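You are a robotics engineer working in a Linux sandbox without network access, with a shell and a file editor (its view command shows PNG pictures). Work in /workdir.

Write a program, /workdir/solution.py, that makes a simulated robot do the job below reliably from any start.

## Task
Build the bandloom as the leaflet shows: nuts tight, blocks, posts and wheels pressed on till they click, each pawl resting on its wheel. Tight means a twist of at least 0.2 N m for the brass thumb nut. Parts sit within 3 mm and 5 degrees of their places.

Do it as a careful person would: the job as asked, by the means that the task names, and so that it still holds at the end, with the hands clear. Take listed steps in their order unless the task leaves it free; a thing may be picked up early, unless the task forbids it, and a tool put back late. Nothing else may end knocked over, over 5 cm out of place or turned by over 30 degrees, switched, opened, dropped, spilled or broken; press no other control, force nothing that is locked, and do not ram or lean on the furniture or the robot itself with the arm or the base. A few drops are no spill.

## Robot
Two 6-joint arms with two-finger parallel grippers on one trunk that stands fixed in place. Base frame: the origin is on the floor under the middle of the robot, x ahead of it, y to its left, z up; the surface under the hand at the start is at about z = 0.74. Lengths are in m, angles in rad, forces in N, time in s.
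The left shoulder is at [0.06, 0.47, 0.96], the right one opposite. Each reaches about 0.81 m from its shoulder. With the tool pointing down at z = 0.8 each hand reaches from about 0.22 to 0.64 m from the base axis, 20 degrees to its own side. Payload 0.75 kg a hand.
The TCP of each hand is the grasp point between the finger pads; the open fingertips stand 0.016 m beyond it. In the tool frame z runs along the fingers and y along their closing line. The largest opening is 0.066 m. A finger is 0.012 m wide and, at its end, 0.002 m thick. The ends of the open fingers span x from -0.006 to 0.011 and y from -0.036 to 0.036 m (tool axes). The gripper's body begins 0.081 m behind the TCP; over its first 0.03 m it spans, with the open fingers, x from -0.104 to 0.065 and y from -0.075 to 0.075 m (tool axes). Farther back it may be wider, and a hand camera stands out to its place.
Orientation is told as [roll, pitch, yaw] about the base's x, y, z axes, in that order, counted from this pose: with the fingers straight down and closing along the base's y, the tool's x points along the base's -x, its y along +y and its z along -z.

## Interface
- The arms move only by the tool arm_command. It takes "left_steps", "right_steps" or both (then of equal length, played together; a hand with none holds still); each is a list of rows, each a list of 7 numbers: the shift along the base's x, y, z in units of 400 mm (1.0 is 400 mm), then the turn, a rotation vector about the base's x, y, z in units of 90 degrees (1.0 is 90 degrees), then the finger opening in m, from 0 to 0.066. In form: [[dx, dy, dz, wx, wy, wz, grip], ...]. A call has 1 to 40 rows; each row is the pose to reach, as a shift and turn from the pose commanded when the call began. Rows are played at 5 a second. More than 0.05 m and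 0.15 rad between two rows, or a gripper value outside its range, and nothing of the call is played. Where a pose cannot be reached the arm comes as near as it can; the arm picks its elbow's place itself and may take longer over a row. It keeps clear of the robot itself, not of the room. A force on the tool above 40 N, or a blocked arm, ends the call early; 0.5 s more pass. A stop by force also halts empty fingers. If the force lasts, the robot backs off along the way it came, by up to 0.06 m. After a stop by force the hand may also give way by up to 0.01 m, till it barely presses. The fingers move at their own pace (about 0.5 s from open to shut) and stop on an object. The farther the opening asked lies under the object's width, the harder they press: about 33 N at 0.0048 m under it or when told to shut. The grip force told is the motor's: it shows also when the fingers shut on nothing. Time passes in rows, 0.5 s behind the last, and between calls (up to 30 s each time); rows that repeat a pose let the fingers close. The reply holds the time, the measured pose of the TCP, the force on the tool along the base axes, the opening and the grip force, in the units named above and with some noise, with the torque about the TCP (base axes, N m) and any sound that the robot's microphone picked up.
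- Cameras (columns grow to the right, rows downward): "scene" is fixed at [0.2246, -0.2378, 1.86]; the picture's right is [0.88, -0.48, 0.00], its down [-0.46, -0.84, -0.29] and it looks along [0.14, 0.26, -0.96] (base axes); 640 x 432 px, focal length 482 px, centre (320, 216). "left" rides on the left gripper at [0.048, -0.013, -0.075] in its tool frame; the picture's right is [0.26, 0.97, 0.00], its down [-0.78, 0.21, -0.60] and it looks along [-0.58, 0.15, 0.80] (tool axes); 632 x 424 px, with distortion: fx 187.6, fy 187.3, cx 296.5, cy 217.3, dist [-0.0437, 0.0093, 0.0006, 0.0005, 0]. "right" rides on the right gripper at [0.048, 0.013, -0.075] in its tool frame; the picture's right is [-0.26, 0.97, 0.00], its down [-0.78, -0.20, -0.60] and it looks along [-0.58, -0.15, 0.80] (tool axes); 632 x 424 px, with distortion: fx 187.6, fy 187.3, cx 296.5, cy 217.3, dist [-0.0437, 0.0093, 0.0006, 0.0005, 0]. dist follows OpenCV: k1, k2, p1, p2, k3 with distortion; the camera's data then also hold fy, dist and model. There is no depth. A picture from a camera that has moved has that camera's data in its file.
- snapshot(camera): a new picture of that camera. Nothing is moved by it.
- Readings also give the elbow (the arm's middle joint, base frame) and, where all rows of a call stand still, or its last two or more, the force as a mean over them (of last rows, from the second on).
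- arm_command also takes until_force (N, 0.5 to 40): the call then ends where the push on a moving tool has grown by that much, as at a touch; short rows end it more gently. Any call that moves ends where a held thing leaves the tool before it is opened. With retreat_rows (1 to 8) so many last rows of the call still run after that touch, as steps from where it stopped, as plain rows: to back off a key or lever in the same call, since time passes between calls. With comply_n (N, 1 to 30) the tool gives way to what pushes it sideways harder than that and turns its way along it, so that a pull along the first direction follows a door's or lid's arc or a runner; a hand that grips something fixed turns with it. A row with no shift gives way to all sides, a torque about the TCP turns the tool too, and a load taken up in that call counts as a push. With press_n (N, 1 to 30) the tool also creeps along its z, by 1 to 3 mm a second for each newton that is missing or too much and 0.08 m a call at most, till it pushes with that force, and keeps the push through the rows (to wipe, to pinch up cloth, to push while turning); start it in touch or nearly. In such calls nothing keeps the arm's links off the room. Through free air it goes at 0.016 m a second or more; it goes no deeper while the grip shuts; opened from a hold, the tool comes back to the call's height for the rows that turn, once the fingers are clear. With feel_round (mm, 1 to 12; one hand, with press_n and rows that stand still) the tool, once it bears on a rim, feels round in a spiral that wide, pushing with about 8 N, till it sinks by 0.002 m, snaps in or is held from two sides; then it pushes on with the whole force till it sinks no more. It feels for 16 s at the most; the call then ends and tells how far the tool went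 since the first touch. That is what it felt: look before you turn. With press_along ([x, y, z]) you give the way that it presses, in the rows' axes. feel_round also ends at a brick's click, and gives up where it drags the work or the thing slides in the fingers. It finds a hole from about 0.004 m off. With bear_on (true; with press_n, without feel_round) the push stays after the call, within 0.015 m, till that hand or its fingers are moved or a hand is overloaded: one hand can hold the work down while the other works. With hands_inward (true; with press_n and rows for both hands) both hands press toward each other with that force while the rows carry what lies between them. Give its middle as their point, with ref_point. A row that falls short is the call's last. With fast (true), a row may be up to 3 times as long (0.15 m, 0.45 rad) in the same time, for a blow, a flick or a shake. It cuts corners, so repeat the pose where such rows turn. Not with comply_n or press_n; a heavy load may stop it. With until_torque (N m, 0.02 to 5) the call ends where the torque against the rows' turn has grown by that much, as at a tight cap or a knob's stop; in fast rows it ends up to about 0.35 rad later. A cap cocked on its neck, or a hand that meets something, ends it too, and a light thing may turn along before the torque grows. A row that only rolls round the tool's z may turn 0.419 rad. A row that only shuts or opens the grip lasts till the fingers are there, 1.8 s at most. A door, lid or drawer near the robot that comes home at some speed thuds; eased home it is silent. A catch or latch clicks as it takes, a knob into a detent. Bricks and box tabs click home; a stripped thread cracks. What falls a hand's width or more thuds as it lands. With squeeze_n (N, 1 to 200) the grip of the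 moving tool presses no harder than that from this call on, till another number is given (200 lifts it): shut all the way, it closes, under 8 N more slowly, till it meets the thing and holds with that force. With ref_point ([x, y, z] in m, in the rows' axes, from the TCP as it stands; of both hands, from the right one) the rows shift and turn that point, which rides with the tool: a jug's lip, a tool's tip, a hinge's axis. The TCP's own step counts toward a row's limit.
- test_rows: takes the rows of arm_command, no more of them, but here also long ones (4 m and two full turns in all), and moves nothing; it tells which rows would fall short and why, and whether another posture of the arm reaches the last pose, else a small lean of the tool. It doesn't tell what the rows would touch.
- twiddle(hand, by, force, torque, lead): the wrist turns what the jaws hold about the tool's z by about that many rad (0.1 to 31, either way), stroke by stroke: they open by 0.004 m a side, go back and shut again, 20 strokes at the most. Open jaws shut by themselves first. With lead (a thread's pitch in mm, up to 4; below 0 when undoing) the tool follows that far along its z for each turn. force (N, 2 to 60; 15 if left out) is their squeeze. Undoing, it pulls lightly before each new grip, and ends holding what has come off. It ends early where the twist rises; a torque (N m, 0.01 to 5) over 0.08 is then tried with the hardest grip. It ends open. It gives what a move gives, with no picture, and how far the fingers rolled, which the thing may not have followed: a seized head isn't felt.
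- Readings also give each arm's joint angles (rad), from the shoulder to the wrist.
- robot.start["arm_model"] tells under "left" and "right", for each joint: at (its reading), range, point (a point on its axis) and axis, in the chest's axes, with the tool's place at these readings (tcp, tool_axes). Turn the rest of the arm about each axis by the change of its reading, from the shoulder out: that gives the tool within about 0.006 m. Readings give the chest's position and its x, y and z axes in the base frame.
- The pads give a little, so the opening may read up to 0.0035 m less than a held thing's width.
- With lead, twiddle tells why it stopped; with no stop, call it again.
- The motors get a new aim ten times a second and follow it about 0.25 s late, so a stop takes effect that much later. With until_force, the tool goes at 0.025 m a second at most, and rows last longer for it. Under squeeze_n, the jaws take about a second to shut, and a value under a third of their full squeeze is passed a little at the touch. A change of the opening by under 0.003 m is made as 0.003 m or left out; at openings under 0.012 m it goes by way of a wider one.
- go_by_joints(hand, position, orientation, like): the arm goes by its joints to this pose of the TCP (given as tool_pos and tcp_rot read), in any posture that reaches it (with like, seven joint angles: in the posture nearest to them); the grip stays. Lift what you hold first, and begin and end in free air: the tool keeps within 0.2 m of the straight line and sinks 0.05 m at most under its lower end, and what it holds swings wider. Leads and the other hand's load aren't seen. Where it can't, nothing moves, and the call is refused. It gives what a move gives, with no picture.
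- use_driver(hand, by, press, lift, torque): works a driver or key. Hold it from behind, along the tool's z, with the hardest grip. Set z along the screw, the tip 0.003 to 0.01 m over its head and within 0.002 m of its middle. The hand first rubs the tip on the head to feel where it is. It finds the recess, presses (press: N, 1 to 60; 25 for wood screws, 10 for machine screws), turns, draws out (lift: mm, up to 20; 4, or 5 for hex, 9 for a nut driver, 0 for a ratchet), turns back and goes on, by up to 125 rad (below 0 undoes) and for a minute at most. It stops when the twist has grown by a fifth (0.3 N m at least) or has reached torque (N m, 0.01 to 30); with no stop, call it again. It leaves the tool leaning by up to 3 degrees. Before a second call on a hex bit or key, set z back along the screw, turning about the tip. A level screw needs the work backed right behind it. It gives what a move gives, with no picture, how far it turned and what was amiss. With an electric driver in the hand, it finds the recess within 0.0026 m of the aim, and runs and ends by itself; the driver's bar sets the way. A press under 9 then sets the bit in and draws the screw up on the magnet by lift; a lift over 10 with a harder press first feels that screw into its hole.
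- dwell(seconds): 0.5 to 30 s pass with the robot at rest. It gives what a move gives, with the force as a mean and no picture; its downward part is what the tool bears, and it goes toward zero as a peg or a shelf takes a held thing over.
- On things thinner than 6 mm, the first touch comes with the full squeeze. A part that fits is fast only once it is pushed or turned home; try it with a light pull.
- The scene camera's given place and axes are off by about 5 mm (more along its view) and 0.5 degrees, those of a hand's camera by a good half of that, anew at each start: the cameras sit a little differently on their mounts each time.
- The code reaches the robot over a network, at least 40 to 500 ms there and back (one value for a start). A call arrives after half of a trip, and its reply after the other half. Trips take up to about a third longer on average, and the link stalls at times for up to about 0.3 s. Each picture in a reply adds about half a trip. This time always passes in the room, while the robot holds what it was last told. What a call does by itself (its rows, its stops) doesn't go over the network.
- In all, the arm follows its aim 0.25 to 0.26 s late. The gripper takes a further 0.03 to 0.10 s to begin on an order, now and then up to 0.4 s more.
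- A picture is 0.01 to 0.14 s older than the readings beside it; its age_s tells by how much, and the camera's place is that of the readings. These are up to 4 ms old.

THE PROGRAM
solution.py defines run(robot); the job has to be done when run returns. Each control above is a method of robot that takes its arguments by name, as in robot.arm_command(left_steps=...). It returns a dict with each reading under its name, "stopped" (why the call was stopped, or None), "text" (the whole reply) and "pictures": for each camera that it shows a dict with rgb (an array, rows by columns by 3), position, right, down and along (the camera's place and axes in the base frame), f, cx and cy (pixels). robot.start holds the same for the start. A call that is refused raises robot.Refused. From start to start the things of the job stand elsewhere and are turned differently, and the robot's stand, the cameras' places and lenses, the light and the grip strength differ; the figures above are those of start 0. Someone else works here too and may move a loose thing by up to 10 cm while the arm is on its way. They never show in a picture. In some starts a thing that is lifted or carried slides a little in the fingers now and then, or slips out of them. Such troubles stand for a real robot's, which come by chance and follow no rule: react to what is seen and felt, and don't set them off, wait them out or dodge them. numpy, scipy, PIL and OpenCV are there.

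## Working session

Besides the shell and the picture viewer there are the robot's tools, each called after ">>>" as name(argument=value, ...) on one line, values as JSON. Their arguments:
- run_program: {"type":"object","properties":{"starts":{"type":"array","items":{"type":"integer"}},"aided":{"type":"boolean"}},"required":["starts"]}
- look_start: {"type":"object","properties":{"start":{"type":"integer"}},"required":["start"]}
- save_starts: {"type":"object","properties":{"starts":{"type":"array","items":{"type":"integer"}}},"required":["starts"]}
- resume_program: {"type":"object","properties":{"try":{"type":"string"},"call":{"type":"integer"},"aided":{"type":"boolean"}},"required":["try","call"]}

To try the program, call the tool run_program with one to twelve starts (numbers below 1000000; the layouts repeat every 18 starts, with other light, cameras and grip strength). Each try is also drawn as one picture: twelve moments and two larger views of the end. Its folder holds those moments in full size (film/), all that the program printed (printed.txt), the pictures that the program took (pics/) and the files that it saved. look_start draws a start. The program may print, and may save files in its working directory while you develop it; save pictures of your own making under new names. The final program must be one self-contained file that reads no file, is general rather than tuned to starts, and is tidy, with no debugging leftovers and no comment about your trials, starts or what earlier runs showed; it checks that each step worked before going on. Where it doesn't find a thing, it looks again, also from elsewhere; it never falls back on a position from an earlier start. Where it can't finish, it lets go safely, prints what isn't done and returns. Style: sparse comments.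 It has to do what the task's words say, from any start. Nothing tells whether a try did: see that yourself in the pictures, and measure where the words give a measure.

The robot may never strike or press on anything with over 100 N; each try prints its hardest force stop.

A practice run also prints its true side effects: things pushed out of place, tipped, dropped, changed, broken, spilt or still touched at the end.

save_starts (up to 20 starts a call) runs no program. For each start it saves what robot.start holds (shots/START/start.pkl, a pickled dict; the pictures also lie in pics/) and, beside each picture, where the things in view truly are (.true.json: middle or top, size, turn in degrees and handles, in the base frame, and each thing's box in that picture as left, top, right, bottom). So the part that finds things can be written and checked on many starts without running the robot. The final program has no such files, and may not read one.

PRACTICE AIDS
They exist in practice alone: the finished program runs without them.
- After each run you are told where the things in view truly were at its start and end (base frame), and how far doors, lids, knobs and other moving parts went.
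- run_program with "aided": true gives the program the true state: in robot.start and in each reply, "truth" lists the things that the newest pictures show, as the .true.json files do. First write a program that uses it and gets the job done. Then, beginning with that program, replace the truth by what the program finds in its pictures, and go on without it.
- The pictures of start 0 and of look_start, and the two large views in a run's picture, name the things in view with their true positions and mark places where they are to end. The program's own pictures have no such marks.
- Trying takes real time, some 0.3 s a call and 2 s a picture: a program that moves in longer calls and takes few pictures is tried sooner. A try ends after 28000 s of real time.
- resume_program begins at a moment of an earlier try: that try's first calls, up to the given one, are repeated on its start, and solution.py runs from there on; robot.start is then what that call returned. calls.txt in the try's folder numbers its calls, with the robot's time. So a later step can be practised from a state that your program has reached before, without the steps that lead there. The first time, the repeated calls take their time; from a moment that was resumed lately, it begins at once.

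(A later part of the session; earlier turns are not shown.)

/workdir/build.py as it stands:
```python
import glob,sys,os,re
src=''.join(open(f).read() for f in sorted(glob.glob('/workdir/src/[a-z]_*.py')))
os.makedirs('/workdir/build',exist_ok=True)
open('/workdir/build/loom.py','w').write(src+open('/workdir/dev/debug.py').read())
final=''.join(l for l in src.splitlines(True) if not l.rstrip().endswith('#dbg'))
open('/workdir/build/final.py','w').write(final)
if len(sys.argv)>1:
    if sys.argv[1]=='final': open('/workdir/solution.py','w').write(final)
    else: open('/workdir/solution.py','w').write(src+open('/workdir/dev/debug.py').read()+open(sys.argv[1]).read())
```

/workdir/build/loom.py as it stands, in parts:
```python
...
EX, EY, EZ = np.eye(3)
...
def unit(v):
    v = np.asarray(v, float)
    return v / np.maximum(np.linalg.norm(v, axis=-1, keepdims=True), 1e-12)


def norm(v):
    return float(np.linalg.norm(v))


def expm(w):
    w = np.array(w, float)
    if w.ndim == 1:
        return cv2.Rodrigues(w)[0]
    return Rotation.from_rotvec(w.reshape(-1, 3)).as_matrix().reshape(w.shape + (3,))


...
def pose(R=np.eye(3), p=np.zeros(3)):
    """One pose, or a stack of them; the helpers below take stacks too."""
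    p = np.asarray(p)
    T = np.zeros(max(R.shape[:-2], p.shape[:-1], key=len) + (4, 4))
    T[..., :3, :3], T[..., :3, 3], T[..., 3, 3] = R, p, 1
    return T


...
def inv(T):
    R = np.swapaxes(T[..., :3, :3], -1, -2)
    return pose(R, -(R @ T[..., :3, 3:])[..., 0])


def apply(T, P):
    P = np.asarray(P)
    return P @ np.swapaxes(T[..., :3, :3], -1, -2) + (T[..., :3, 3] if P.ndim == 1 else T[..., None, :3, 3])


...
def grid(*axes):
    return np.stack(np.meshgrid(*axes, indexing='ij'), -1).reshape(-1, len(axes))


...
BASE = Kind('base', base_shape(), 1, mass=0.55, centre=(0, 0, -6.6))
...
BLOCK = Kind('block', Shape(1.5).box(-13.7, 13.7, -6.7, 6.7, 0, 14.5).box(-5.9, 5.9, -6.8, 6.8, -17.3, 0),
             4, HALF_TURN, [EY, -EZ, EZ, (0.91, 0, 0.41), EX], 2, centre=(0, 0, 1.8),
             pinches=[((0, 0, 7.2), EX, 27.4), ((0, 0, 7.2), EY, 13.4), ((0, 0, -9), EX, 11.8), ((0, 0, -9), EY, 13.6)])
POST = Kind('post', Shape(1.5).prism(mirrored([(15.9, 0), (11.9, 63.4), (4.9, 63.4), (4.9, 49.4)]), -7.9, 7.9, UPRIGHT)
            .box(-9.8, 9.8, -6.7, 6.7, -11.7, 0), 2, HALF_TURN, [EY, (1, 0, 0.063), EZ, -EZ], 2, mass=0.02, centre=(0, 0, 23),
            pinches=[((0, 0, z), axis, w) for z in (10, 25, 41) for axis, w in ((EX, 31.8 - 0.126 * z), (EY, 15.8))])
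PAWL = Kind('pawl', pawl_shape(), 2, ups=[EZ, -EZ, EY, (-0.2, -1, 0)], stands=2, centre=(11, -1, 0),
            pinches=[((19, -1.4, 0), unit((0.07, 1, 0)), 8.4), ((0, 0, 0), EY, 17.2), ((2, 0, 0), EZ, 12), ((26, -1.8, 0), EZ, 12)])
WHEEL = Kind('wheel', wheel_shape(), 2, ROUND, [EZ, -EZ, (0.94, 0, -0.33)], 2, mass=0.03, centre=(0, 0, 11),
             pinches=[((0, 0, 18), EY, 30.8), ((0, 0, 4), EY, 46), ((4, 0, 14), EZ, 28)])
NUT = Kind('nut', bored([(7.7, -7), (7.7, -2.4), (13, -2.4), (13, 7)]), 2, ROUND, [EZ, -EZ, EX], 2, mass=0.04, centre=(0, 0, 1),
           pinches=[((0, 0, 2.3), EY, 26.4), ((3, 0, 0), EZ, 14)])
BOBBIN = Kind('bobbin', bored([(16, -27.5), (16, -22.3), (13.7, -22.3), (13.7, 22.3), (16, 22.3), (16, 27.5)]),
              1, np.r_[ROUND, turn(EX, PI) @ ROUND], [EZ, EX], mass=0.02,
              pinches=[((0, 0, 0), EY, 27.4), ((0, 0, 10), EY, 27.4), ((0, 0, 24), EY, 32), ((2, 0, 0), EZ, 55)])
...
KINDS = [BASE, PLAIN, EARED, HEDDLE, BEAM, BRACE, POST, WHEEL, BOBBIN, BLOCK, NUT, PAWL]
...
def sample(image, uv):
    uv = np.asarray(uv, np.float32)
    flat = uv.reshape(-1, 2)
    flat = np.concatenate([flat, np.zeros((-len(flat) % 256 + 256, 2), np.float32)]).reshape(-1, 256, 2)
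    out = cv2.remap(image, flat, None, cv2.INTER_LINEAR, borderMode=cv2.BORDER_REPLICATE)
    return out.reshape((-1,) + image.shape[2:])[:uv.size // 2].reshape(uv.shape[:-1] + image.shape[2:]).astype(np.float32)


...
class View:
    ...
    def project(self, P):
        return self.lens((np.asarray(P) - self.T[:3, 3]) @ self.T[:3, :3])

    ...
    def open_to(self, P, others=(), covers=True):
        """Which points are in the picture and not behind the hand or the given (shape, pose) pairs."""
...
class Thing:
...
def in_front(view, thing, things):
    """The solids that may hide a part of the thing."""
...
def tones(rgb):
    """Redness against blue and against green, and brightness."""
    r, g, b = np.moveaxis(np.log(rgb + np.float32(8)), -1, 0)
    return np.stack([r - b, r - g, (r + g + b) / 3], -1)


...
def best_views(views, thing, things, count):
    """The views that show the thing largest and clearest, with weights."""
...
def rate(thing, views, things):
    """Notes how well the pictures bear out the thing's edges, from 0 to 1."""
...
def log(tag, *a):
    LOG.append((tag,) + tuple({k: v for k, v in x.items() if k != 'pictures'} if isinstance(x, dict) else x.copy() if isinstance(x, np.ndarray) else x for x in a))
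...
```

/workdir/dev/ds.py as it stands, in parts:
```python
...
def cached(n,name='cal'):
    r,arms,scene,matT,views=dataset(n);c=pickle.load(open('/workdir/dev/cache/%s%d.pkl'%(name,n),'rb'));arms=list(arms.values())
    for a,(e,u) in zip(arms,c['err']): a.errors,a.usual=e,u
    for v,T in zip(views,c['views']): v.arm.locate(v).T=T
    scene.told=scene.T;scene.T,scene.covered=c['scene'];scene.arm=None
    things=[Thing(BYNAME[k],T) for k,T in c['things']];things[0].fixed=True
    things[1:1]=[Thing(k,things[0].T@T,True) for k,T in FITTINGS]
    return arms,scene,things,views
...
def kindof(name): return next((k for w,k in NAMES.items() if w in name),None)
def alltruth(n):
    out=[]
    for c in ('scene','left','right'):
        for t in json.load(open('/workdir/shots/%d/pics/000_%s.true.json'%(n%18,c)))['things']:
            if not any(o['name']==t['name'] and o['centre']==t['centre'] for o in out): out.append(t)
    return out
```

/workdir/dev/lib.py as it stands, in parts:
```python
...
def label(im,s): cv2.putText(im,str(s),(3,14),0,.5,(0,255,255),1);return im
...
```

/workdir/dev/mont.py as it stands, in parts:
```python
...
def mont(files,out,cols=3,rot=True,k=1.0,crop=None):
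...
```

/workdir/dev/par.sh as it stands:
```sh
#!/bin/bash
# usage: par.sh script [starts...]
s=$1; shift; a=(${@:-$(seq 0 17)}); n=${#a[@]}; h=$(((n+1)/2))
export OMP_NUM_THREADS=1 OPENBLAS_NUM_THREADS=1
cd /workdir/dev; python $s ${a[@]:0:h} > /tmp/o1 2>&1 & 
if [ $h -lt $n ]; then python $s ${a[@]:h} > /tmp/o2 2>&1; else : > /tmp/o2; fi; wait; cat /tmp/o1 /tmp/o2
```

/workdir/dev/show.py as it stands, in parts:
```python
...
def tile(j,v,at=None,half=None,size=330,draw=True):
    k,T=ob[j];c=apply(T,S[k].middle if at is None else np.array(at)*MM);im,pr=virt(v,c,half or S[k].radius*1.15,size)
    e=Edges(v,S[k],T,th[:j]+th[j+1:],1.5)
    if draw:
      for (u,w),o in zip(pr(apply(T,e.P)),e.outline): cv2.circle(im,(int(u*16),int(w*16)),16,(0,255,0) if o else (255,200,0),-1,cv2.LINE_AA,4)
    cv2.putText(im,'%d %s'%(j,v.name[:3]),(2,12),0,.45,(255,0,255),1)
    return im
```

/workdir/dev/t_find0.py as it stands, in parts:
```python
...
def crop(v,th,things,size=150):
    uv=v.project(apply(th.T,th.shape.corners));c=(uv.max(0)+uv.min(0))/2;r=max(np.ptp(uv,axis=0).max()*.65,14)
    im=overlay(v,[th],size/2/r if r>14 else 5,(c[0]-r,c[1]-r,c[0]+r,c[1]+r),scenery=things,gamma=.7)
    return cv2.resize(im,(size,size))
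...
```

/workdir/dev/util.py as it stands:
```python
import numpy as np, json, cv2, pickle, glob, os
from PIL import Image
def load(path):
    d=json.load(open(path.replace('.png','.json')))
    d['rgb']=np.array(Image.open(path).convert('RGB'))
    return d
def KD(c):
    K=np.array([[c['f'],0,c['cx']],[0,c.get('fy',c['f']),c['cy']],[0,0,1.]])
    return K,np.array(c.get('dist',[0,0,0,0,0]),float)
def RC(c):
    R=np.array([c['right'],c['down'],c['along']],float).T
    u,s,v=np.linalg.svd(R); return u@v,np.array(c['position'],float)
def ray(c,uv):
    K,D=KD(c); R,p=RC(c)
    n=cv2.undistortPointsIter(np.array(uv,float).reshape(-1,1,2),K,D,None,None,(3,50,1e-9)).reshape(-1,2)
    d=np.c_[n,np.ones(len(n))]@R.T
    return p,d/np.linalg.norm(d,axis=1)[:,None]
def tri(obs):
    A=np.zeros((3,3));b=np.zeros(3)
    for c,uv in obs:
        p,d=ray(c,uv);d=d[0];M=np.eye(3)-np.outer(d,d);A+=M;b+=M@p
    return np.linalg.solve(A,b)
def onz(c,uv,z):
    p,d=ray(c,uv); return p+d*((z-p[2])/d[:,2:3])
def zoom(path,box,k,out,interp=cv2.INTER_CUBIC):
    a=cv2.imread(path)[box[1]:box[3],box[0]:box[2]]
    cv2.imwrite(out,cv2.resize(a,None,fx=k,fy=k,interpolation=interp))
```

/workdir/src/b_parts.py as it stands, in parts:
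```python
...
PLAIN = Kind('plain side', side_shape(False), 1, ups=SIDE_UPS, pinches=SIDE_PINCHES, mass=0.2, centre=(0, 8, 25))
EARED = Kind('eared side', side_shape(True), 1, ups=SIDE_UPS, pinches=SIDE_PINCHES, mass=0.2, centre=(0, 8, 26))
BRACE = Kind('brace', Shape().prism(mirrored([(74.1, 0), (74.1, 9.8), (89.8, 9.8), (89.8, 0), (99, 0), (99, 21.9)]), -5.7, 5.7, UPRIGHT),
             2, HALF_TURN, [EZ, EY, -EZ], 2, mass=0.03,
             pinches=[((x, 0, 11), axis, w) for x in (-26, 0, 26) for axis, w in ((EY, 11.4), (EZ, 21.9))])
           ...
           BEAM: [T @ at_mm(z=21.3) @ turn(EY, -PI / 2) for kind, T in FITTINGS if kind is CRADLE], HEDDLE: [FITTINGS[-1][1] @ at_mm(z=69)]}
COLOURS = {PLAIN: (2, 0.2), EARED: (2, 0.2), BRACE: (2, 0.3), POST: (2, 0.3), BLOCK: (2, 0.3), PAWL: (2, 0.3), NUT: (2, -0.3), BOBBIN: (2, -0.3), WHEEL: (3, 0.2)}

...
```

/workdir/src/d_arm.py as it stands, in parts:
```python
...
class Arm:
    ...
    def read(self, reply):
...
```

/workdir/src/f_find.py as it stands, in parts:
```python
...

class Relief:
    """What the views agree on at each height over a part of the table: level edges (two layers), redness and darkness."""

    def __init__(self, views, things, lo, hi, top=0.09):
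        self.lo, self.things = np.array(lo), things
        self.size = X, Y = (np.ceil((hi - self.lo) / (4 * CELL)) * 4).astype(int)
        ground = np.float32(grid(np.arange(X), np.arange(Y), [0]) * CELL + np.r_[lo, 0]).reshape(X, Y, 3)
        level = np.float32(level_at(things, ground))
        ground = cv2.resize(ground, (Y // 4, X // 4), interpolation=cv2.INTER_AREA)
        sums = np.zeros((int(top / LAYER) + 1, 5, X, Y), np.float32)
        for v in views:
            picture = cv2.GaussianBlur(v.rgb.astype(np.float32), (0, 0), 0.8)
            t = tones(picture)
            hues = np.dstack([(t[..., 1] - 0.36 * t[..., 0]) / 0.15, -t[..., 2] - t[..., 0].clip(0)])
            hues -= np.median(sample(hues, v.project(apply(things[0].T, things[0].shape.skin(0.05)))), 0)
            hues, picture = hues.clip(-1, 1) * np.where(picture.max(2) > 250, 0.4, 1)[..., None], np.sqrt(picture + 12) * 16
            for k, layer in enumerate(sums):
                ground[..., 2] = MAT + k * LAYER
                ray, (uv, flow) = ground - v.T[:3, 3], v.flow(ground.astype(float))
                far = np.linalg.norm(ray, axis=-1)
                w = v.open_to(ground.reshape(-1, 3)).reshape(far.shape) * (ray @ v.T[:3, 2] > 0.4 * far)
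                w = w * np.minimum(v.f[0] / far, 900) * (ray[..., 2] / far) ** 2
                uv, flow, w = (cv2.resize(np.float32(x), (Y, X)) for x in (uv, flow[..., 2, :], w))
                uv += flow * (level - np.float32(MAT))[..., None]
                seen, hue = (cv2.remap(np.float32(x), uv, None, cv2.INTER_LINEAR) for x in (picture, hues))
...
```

View /tmp/a.png

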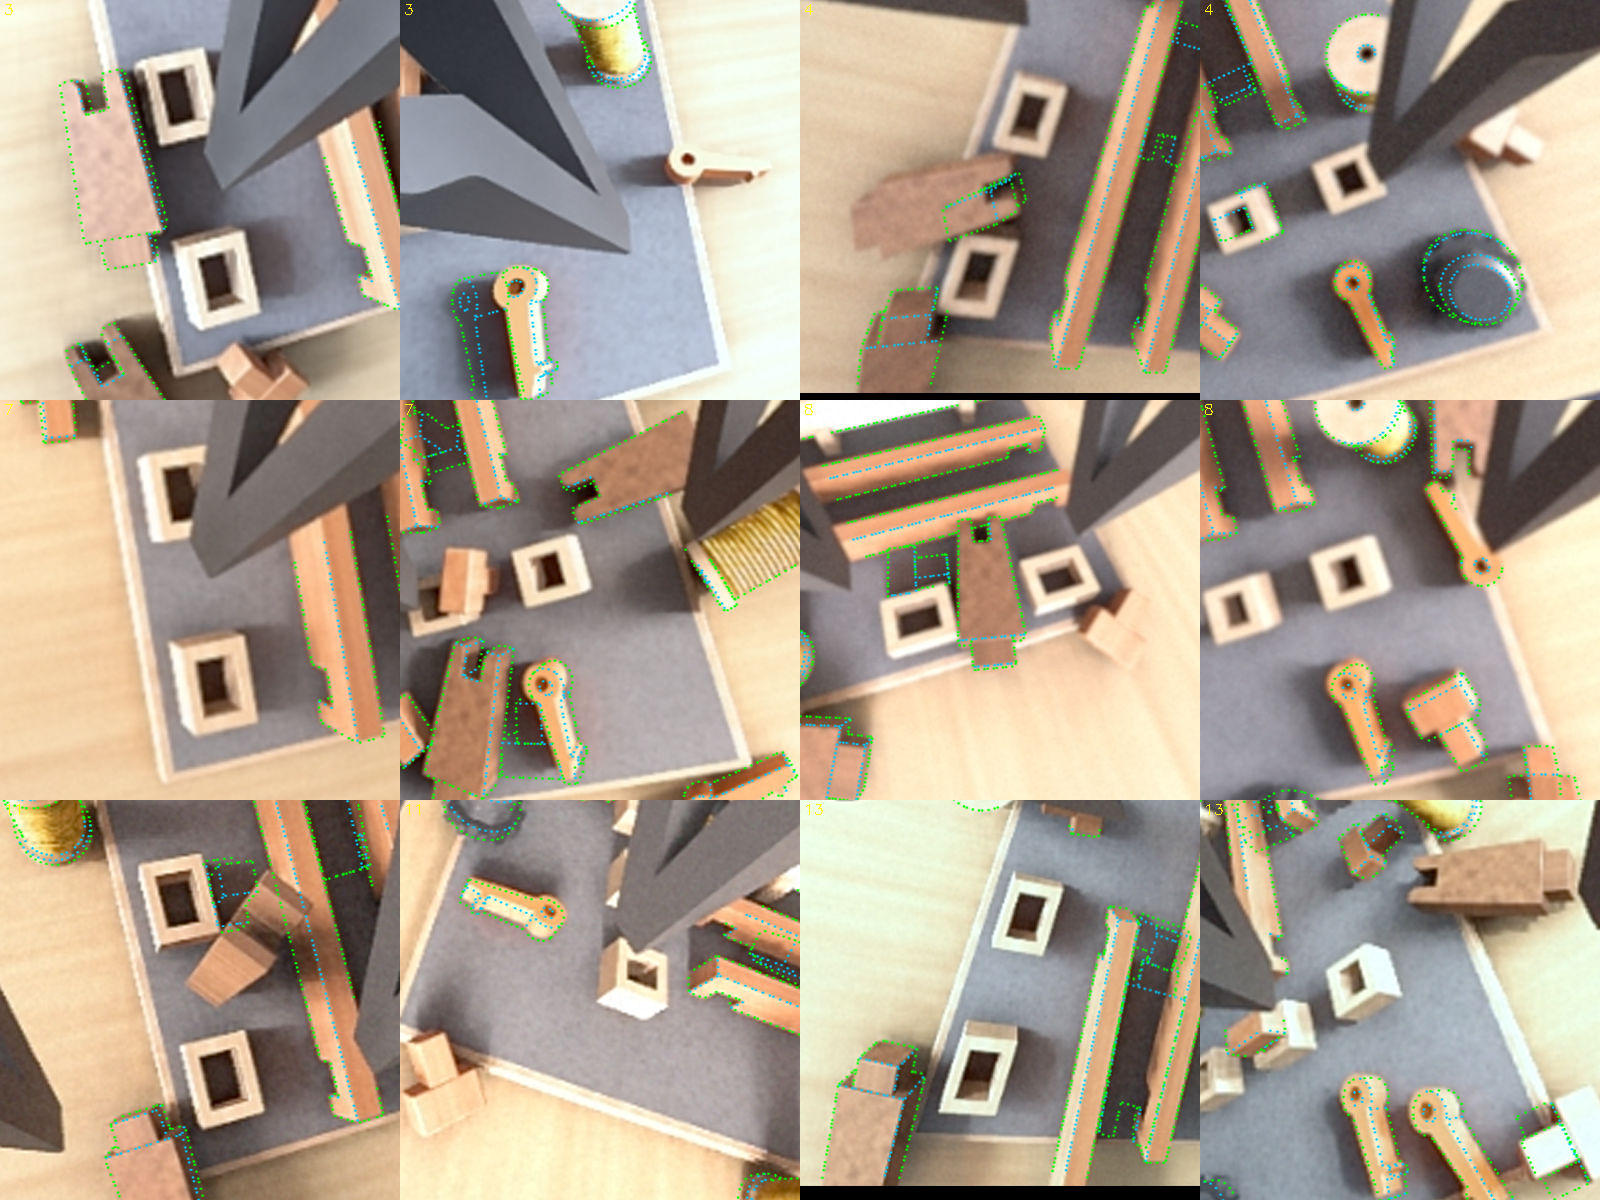

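```bash
cd /workdir/dev; cat > t_hue.py <<'EOF'
from t_all import *
D={}
for n in range(18):
    arms,scene,things,views=cached(n,'found');mat=things[0]
    for v in views[12:]+views[:12:3]:
        sol=[t.solid for t in things[1:]]
        M=apply(mat.T,grid(np.arange(-.16,.161,.012),np.arange(-.42,.44,.012),[0]));M=M[v.open_to(M,sol)&(unit(M-v.T[:3,3])@v.T[:3,2]>.45)]
        if len(M)<30: continue
        g=np.median(sample(v.rgb,v.project(M)),0)
        def add(k,P):
            if len(P): c=sample(v.rgb,v.project(P[np.linalg.norm(P-v.T[:3,3],axis=1)<.25]));D.setdefault(k,[]).append(np.c_[c,np.tile(g,(len(c),1))])
        add('mat',M)
        T=apply(mat.T,grid([-.19,.19],np.arange(-.42,.44,.012),[-.009]));T=np.r_[T,apply(mat.T,grid(np.arange(-.16,.16,.012),[-.45,-.48],[-.009]))];add('table',T[v.open_to(T,sol)&(unit(T-v.T[:3,3])@v.T[:3,2]>.45)])
        for t in things:
            if t.kind in (BLOCK,POST,PAWL,NUT,BOBBIN,WHEEL) and t.kind in KINDS and norm(t.centre-v.T[:3,3])<.22 and rate(t,[v],things)>.55:
                P=apply(t.T,np.concatenate([h.mean(0)+.5*(h-h.mean(0)) for h in t.shape.hulls]));P=P[::len(P)//16+1];add(t.kind.name,P[v.open_to(P,in_front(v,t,things))])
pickle.dump({k:np.concatenate(x) for k,x in D.items()},open('cache/hue.pkl','wb'))
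EOF
python t_hue.py; python - <<'EOF'
from ds import *
D=pickle.load(open('cache/hue.pkl','rb'));ims=[]
for row in range(3):
  for k,x in D.items():
    t=np.log(x[:,:3]+20)-np.log(x[:,3:]+20);rb,rg,br=t[:,0]-t[:,2],t[:,0]-t[:,1],t.mean(1)
    X,Y=[(rb,(rg-.36*rb)*3+.5),(rb,br*.5+.6),((rg-.36*rb)*3+.5,br*.5+.6)][row]
    H=np.histogram2d(Y,X,100,[(-.3,1.5),(-.3,1.5)])[0][::-1];im=cv2.applyColorMap((255*(H/H.max())**.3).astype(np.uint8),cv2.COLORMAP_HOT);im=cv2.resize(im,None,fx=2,fy=2,interpolation=0)
    for a in (0,.5,1): u=int((a+.3)/1.8*200);im[::4,u]=(0,200,0);im[199-u,::4]=(0,200,0)
    ims.append(label(im,k))
mont(ims,'/tmp/a.png',len(D))
EOF
```

```text
(no output)
```

View /tmp/a.png

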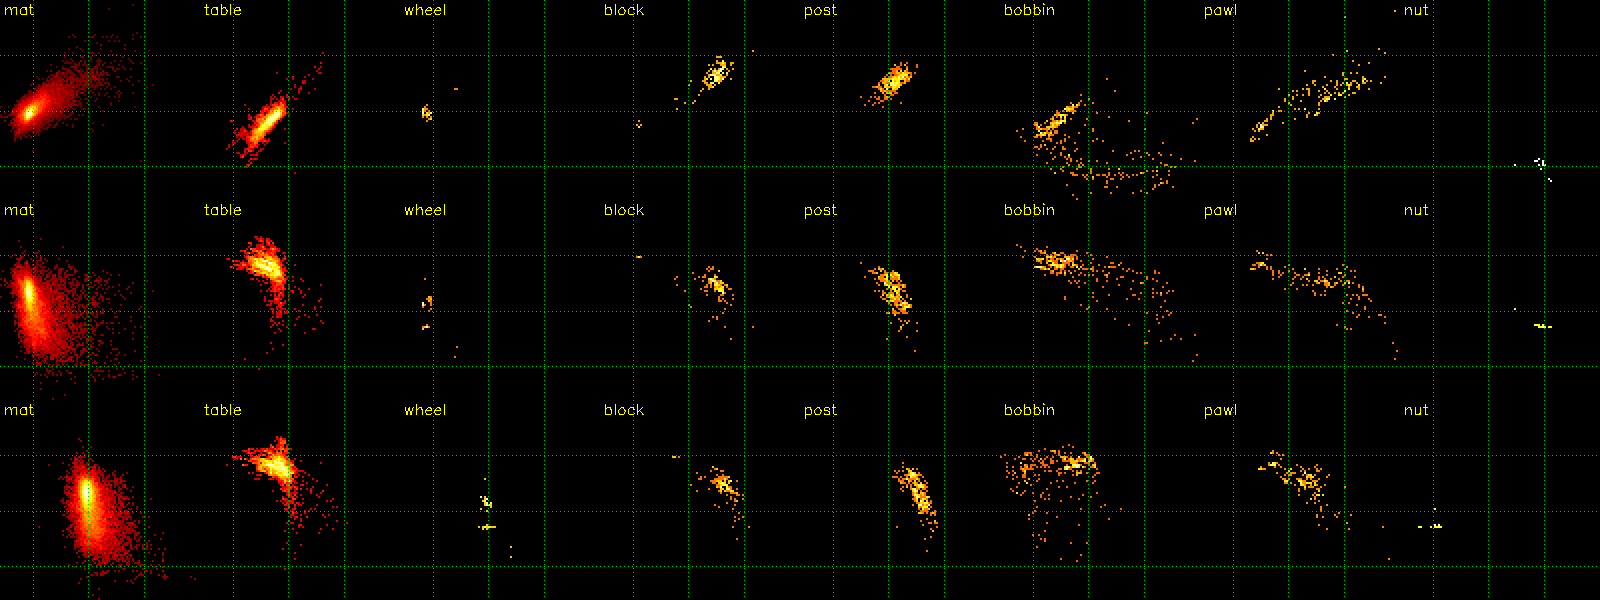

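```bash
cd /workdir; python - <<'EOF'
s=open('src/f_find.py').read()
a=s.index("            picture = cv2.GaussianBlur(v.rgb.astype");b=s.index("            for k, layer in enumerate(sums):")
s=s[:a]+'''            picture = cv2.GaussianBlur(v.rgb.astype(np.float32), (0, 0), 0.8)
            hues, picture = colours(tones(picture) - grey_of(v, things)), np.sqrt(picture + 12) * 16
'''+s[b:]
s=s.replace('''class Relief:''','''def grey_of(view, things):
    """The mat's tones in this view, or as its camera last saw them."""
    mat, eye = things[0], view.arm or view
    P = apply(mat.T, grid(np.arange(-8, 9), np.arange(-21, 22), [0]) * 0.02)
    P = P[view.open_to(P, [t.solid for t in things[1:]]) & (unit(P - view.T[:3, 3]) @ view.T[:3, 2] > 0.4)]
    if len(P) > 20:
        eye.grey = np.median(tones(sample(view.rgb, view.project(P))), 0)
    return getattr(eye, 'grey', np.array([0, 0, 4.7]))


def colours(tone):
    """Two maps from tones that are relative to the mat's: red less yellow, and black."""
    warmth, green, light = np.moveaxis(tone, -1, 0)
    rose = green - 0.36 * warmth
    red = np.minimum(rose / 0.09 + 2.8 * (warmth - 0.45).clip(0), (warmth + 0.5 * light - 0.17) / 0.28)
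    yellow = np.minimum(-rose / 0.09 - 0.35, (warmth - 0.33) / 0.22)
    return np.dstack([red.clip(0, 1) - yellow.clip(0, 1), (-light - warmth.clip(0)).clip(-1, 1)])


class Relief:''')
open('src/f_find.py','w').write(s)
s=open('src/b_parts.py').read()
i=s.index("COLOURS =");j=s.index("\n",i)
s=s[:i]+"COLOURS = {**dict.fromkeys((BRACE, POST, BLOCK, PAWL), (2, 0.4)), PLAIN: (2, 0.15), EARED: (2, 0.15), NUT: (2, -0.4), BOBBIN: (2, -0.4), WHEEL: (3, 0.15)}"+s[j:]
open('src/b_parts.py','w').write(s)
EOF
python build.py; dev/par.sh t_all.py
```

```text
0 16s pla 0.77 ear 0.98 hed 0.75 bea 0.95 0.88 bra 1.28 1.28 pos 1.21 1.06 whe 0.83 0.71 bob 0.75 blo 1.24 1.20 1.11 1.04 nut 1.11 1.02 paw 1.22 0.92 !98
1 15s pla 1.01 ear 0.80 hed 0.81 bea 0.96 0.89 bra 1.33 1.28 pos 1.08 1.06 whe 0.76 0.73 bob 0.41 !506 blo 1.12 1.00 0.96 0.70 nut 1.12 1.10 paw 1.27 1.24
2 16s pla 0.74 ear 0.78 hed 0.87 bea 0.96 0.91 bra 1.34 1.24 pos 1.02 1.00 whe 0.84 0.78 bob 0.95 blo 1.18 1.14 1.04 0.98 nut 1.06 0.81 paw 1.28 1.07
3 20s pla 1.00 ear 0.85 hed 0.71 bea 0.97 0.88 bra 1.25 1.21 pos 1.19 0.94 whe 0.73 0.70 bob 0.94 blo 1.18 1.24 1.22 1.05 nut 1.16 0.91 paw 1.22 0.64
4 17s pla 0.91 ear 0.98 hed 0.90 bea 0.91 0.86 bra 1.25 1.20 pos 1.04 0.86 whe 0.74 0.65 bob 0.92 blo 1.21 1.14 0.93 0.75 !181 nut 1.22 1.11 paw 1.27 0.96
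5 16s pla 1.00 ear 0.94 hed 0.78 bea 0.94 0.93 bra 1.32 1.20 pos 1.06 0.95 whe 0.79 0.74 bob 1.05 blo 1.23 1.22 1.19 1.14 nut 1.26 1.15 paw 1.29 0.91
6 14s pla 0.87 ear 0.78 hed 0.71 bea 0.98 0.94 bra 1.33 1.29 pos 1.05 0.89 whe 0.72 0.71 bob 1.07 blo 1.17 1.08 1.08 1.03 nut 1.27 1.20 paw 1.23 1.08
7 19s pla 1.04 ear 0.90 hed 0.89 bea 0.93 0.88 bra 1.32 1.26 pos 1.19 1.08 whe 0.78 0.75 bob 0.68 blo 1.29 0.96 1.14 0.96 nut 1.23 1.08 paw 1.18 0.97
8 17s pla 0.99 ear 0.92 hed 0.83 bea 0.88 0.88 bra 1.23 1.22 pos 1.07 0.98 whe 0.75 0.71 bob 0.96 blo 1.12 1.11 0.89 0.55 nut 1.03 1.03 paw 1.18 1.03
9 15s pla 1.03 ear 0.79 hed 0.88 bea 0.96 0.93 bra 1.29 1.25 pos 1.00 0.99 whe 0.75 0.65 bob 0.75 blo 1.12 1.11 1.07 0.99 nut 1.29 1.12 paw 1.27 1.04
10 16s pla 0.99 ear 0.86 hed 0.87 bea 0.97 0.93 bra 1.24 1.23 pos 1.14 1.02 whe 0.76 0.72 bob 1.06 blo 1.14 1.14 1.09 0.92 nut 1.25 1.23 paw 1.28 1.21
11 19s pla 0.92 ear 0.91 hed 0.86 bea 0.92 0.92 bra 1.25 1.20 pos 0.67 0.74 whe 0.75 0.75 bob 0.72 blo 1.21 1.20 1.15 0.70 nut 1.26 0.97 paw 1.20 1.01
12 14s pla 0.92 ear 0.89 hed 0.89 bea 0.94 0.92 bra 1.29 1.23 pos 0.96 0.95 whe 0.80 0.77 bob 0.97 blo 1.19 1.17 1.16 1.12 nut 1.23 0.87 paw 1.23 1.14
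13 16s pla 0.94 ear 0.96 hed 0.70 bea 0.93 0.93 bra 1.25 1.17 pos 1.12 0.95 whe 0.77 0.76 bob 0.80 blo 1.10 1.16 0.99 0.73 nut 1.17 1.09 paw 1.14 1.13
14 15s pla 0.92 ear 0.85 hed 0.84 bea 0.93 0.91 bra 1.36 1.25 pos 1.01 0.92 whe 0.78 0.78 bob 0.79 blo 1.10 1.18 1.03 0.88 nut 1.27 1.14 paw 1.19 1.06
15 17s pla 0.99 ear 0.92 hed 0.80 bea 0.96 0.94 bra 1.28 1.28 pos 0.99 0.92 whe 0.77 0.72 bob 0.95 blo 1.09 1.06 0.83 0.92 nut 1.04 1.01 !68 paw 1.22 1.21
16 26s pla 0.94 ear  - !9000 hed 0.81 bea 0.95 0.94 bra 1.29 1.25 pos 0.98 0.92 whe 0.72 0.68 bob 0.78 blo 1.21 1.21 1.13 1.10 nut 1.25 1.08 paw 1.23 1.18
17 15s pla 0.94 ear 0.82 hed 0.84 bea 0.92 0.86 bra 1.32 1.26 pos 0.95 0.94 whe 0.84 0.73 bob 0.94 blo 1.13 1.24 1.04 0.90 nut 1.25 1.03 paw 1.29 1.26
```

```bash
cd /workdir/dev; cat > t_doubt.py <<'EOF'
from t_all import *
ims=[]
for n in range(18):
    arms,scene,things,views=cached(n,'found');views=views+[scene];tr=alltruth(n);base=[t for t in things if t.kind is BASE][0]
    b=[t for t in tr if 'base' in t['name']][0];M=base.T@inv(pose(expm(EZ*np.radians(b['yaw'])),np.r_[b['centre'][:2],base.T[2,3]]))
    for t in things:
        if t.kind in (POST,BLOCK,PAWL,NUT,BOBBIN,WHEEL):
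            vs=best_views(views,t,things,5)[0];rate(t,vs,things)
            if t.fit<(.5 if t.kind is WHEEL else .58): ims+=[label(crop(v,t,things,120),'%d %s %.2f'%(n,t.kind.name[:3],t.fit)) for v in (vs*2)[:2]]
    for t in tr:
        k=kindof(t['name']);p=apply(M,np.array(t['centre']))
        if k in KINDS[6:] and min([norm((apply(x.T,k.shape.middle)-p)[:2]) for x in things if x.kind is k]+[9])>.008:
            th=Thing(k,pose(p=p));ims+=[label(crop(v,th,things,120),'MISS %d'%n) for v in (best_views(views,th,things,5)[0]*2)[:2]]
mont(ims,'/tmp/a.png',12)
EOF
python t_doubt.py
```

```text
(no output)
```

View /tmp/a.png

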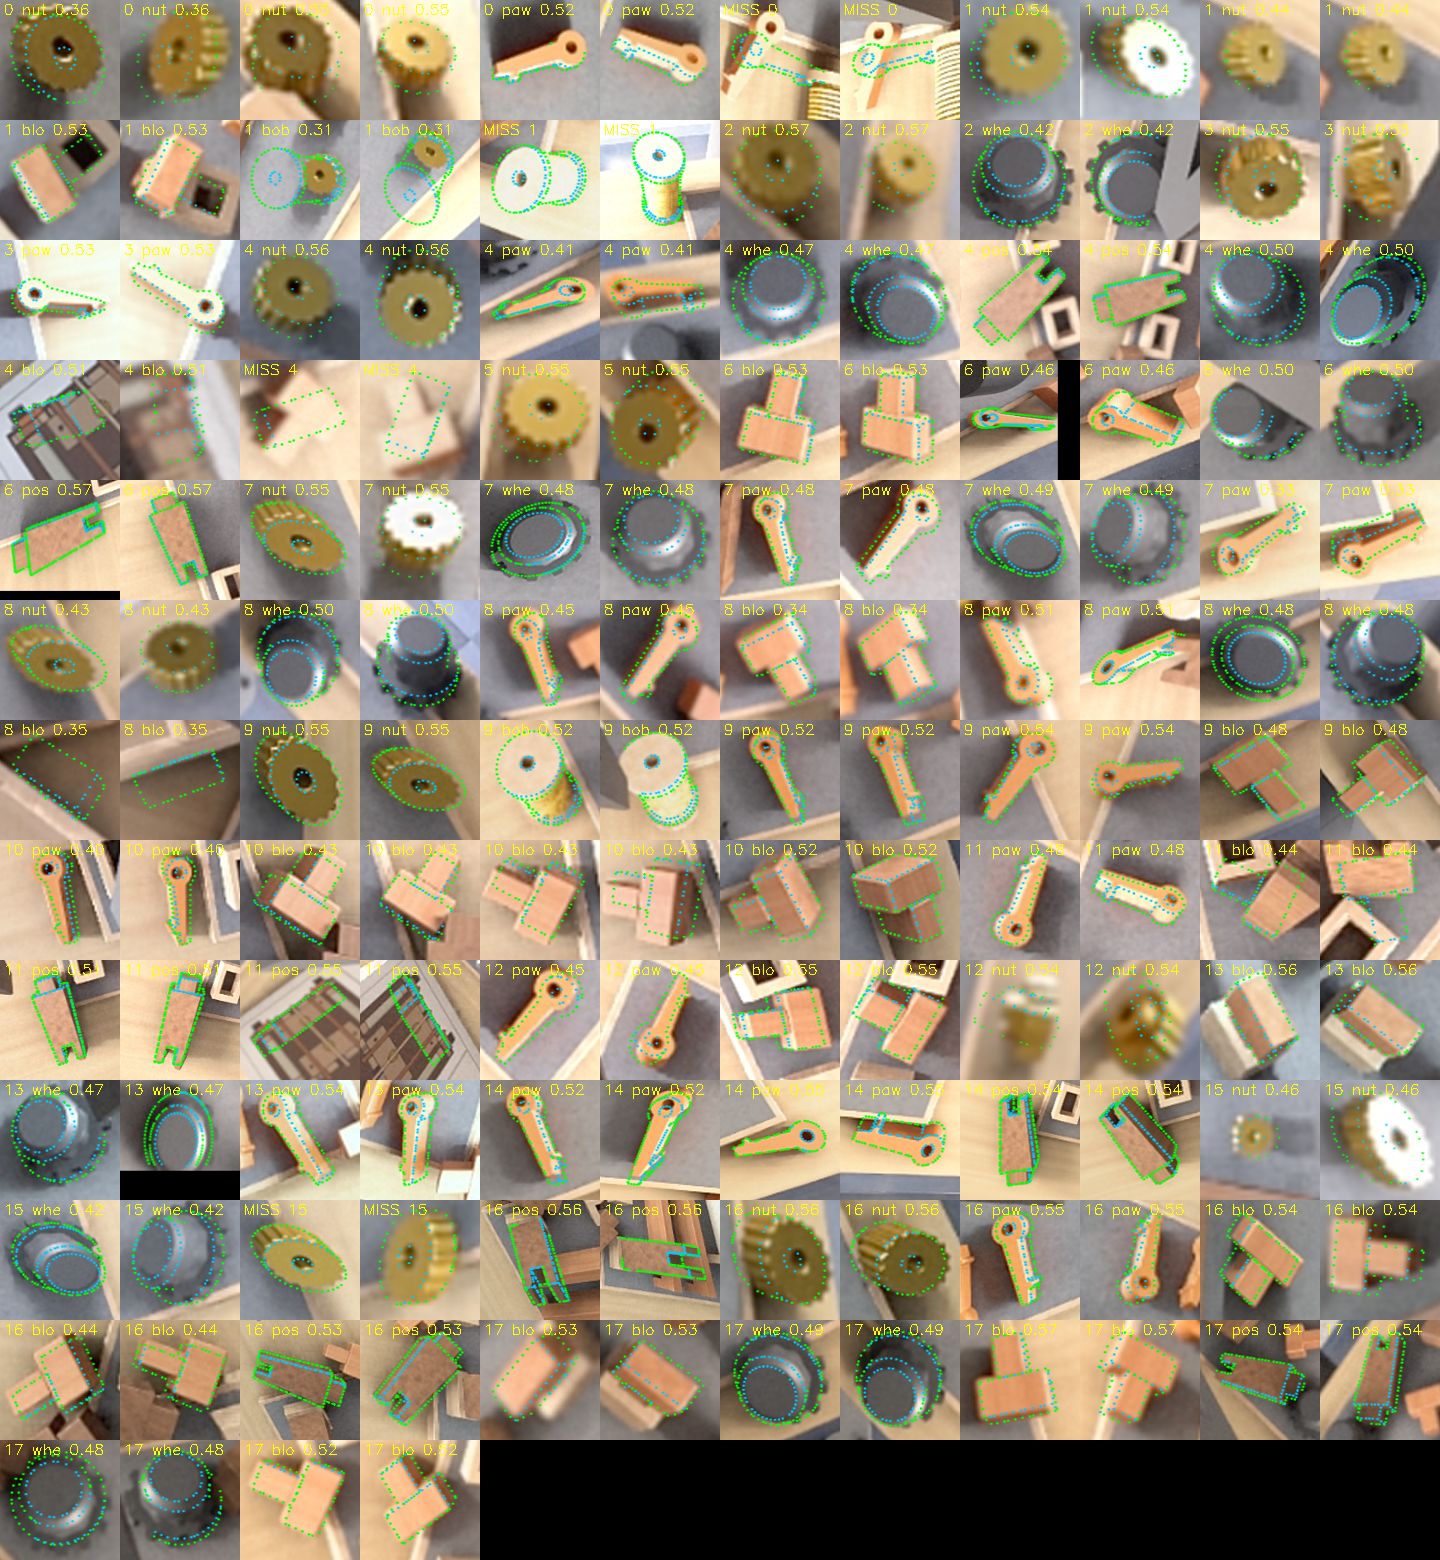

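```bash
cd /workdir/dev; sed -n 1,30p leaf.py | cut -c1-220; python - <<'EOF'
from t_all import *
ims=[]
for n in (0,2,4,9,13,17):
    arms,scene,things,views=cached(n,'found');ims.append(label(cv2.resize(scene.rgb[...,::-1].copy(),None,fx=.8,fy=.8),n))
mont(ims,'/tmp/a.png',3)
EOF
```

```text
from util import *
import sys
files=sorted(glob.glob('../runs/003_start0/pics/0*_[lr]*.png')+sum([glob.glob(a+'/pics/0*_[lr]*.png') for a in sys.argv[1:]],[]))
BL=np.array([0.7225,0.2416,0.745]);u=np.array([-0.03,-1,0.]);u/=np.linalg.norm(u);v=np.array([0.5,0,0.866]);v-=u*(u@v);v/=np.linalg.norm(v)
S=1500
Wd,H=int(0.46*S),int(0.35*S)
def proj(c,P):
    K,D=KD(c);R,p=RC(c);X=(P-p)@R;z=np.maximum(X[...,2],1e-3);x=X[...,0]/z;y=X[...,1]/z;r2=np.minimum(x*x+y*y,6);k=1+D[0]*r2+D[1]*r2*r2
    return np.stack([K[0,0]*(x*k+2*D[2]*x*y+D[3]*(r2+2*x*x))+K[0,2],K[1,1]*(y*k+D[2]*(r2+2*y*y)+2*D[3]*x*y)+K[1,2]],-1)
def grid(Hm,w,h,k=1):
    gx,gy=np.meshgrid(np.arange(w)/k,np.arange(h)/k);q=np.stack([gx,gy,np.ones_like(gx)],-1)@Hm.T;q=q[...,:2]/q[...,2:]
    return BL+u*((q[...,:1])/S-0.025)+v*(0.325-q[...,1:]/S)
def warp(c,Hm,k=1):
    m=proj(c,grid(Hm,Wd*k,H*k,k)).astype(np.float32)
    return cv2.remap(c['rgb'],m[...,0],m[...,1],cv2.INTER_CUBIC),m
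cs=[load(f) for f in files]
fm={}
for side in ('left','right'):
    st=np.array([c['rgb'].max(2) for c,f in zip(cs,files) if side in f]); 
    fm[side]=cv2.dilate(((np.percentile(st,90,axis=0)<150)&(np.arange(424)[:,None]>140)).astype(np.uint8),np.ones((5,5)))
ref=cv2.cvtColor(warp(load('../runs/003_start0/pics/040_scene.png'),np.eye(3))[0],cv2.COLOR_RGB2GRAY)
sift=cv2.SIFT_create(contrastThreshold=0.02)
kr,dr=sift.detectAndCompute(ref,None);pr=np.array([k.pt for k in kr])
best=np.zeros((H*3,Wd*3));out=np.zeros((H*3,Wd*3,3),np.uint8)
for c,f in zip(cs,files):
    Hm=np.eye(3);ok=True;F=fm['left' if 'left' in f else 'right']
    for it in range(2):
        w,m=warp(c,Hm);val=cv2.remap(1-F,m[...,0],m[...,1],cv2.INTER_NEAREST)
        g=cv2.GaussianBlur(cv2.cvtColor(w,cv2.COLOR_RGB2GRAY),(0,0),1.5)
        k,d=sift.detectAndCompute(g,val)
```

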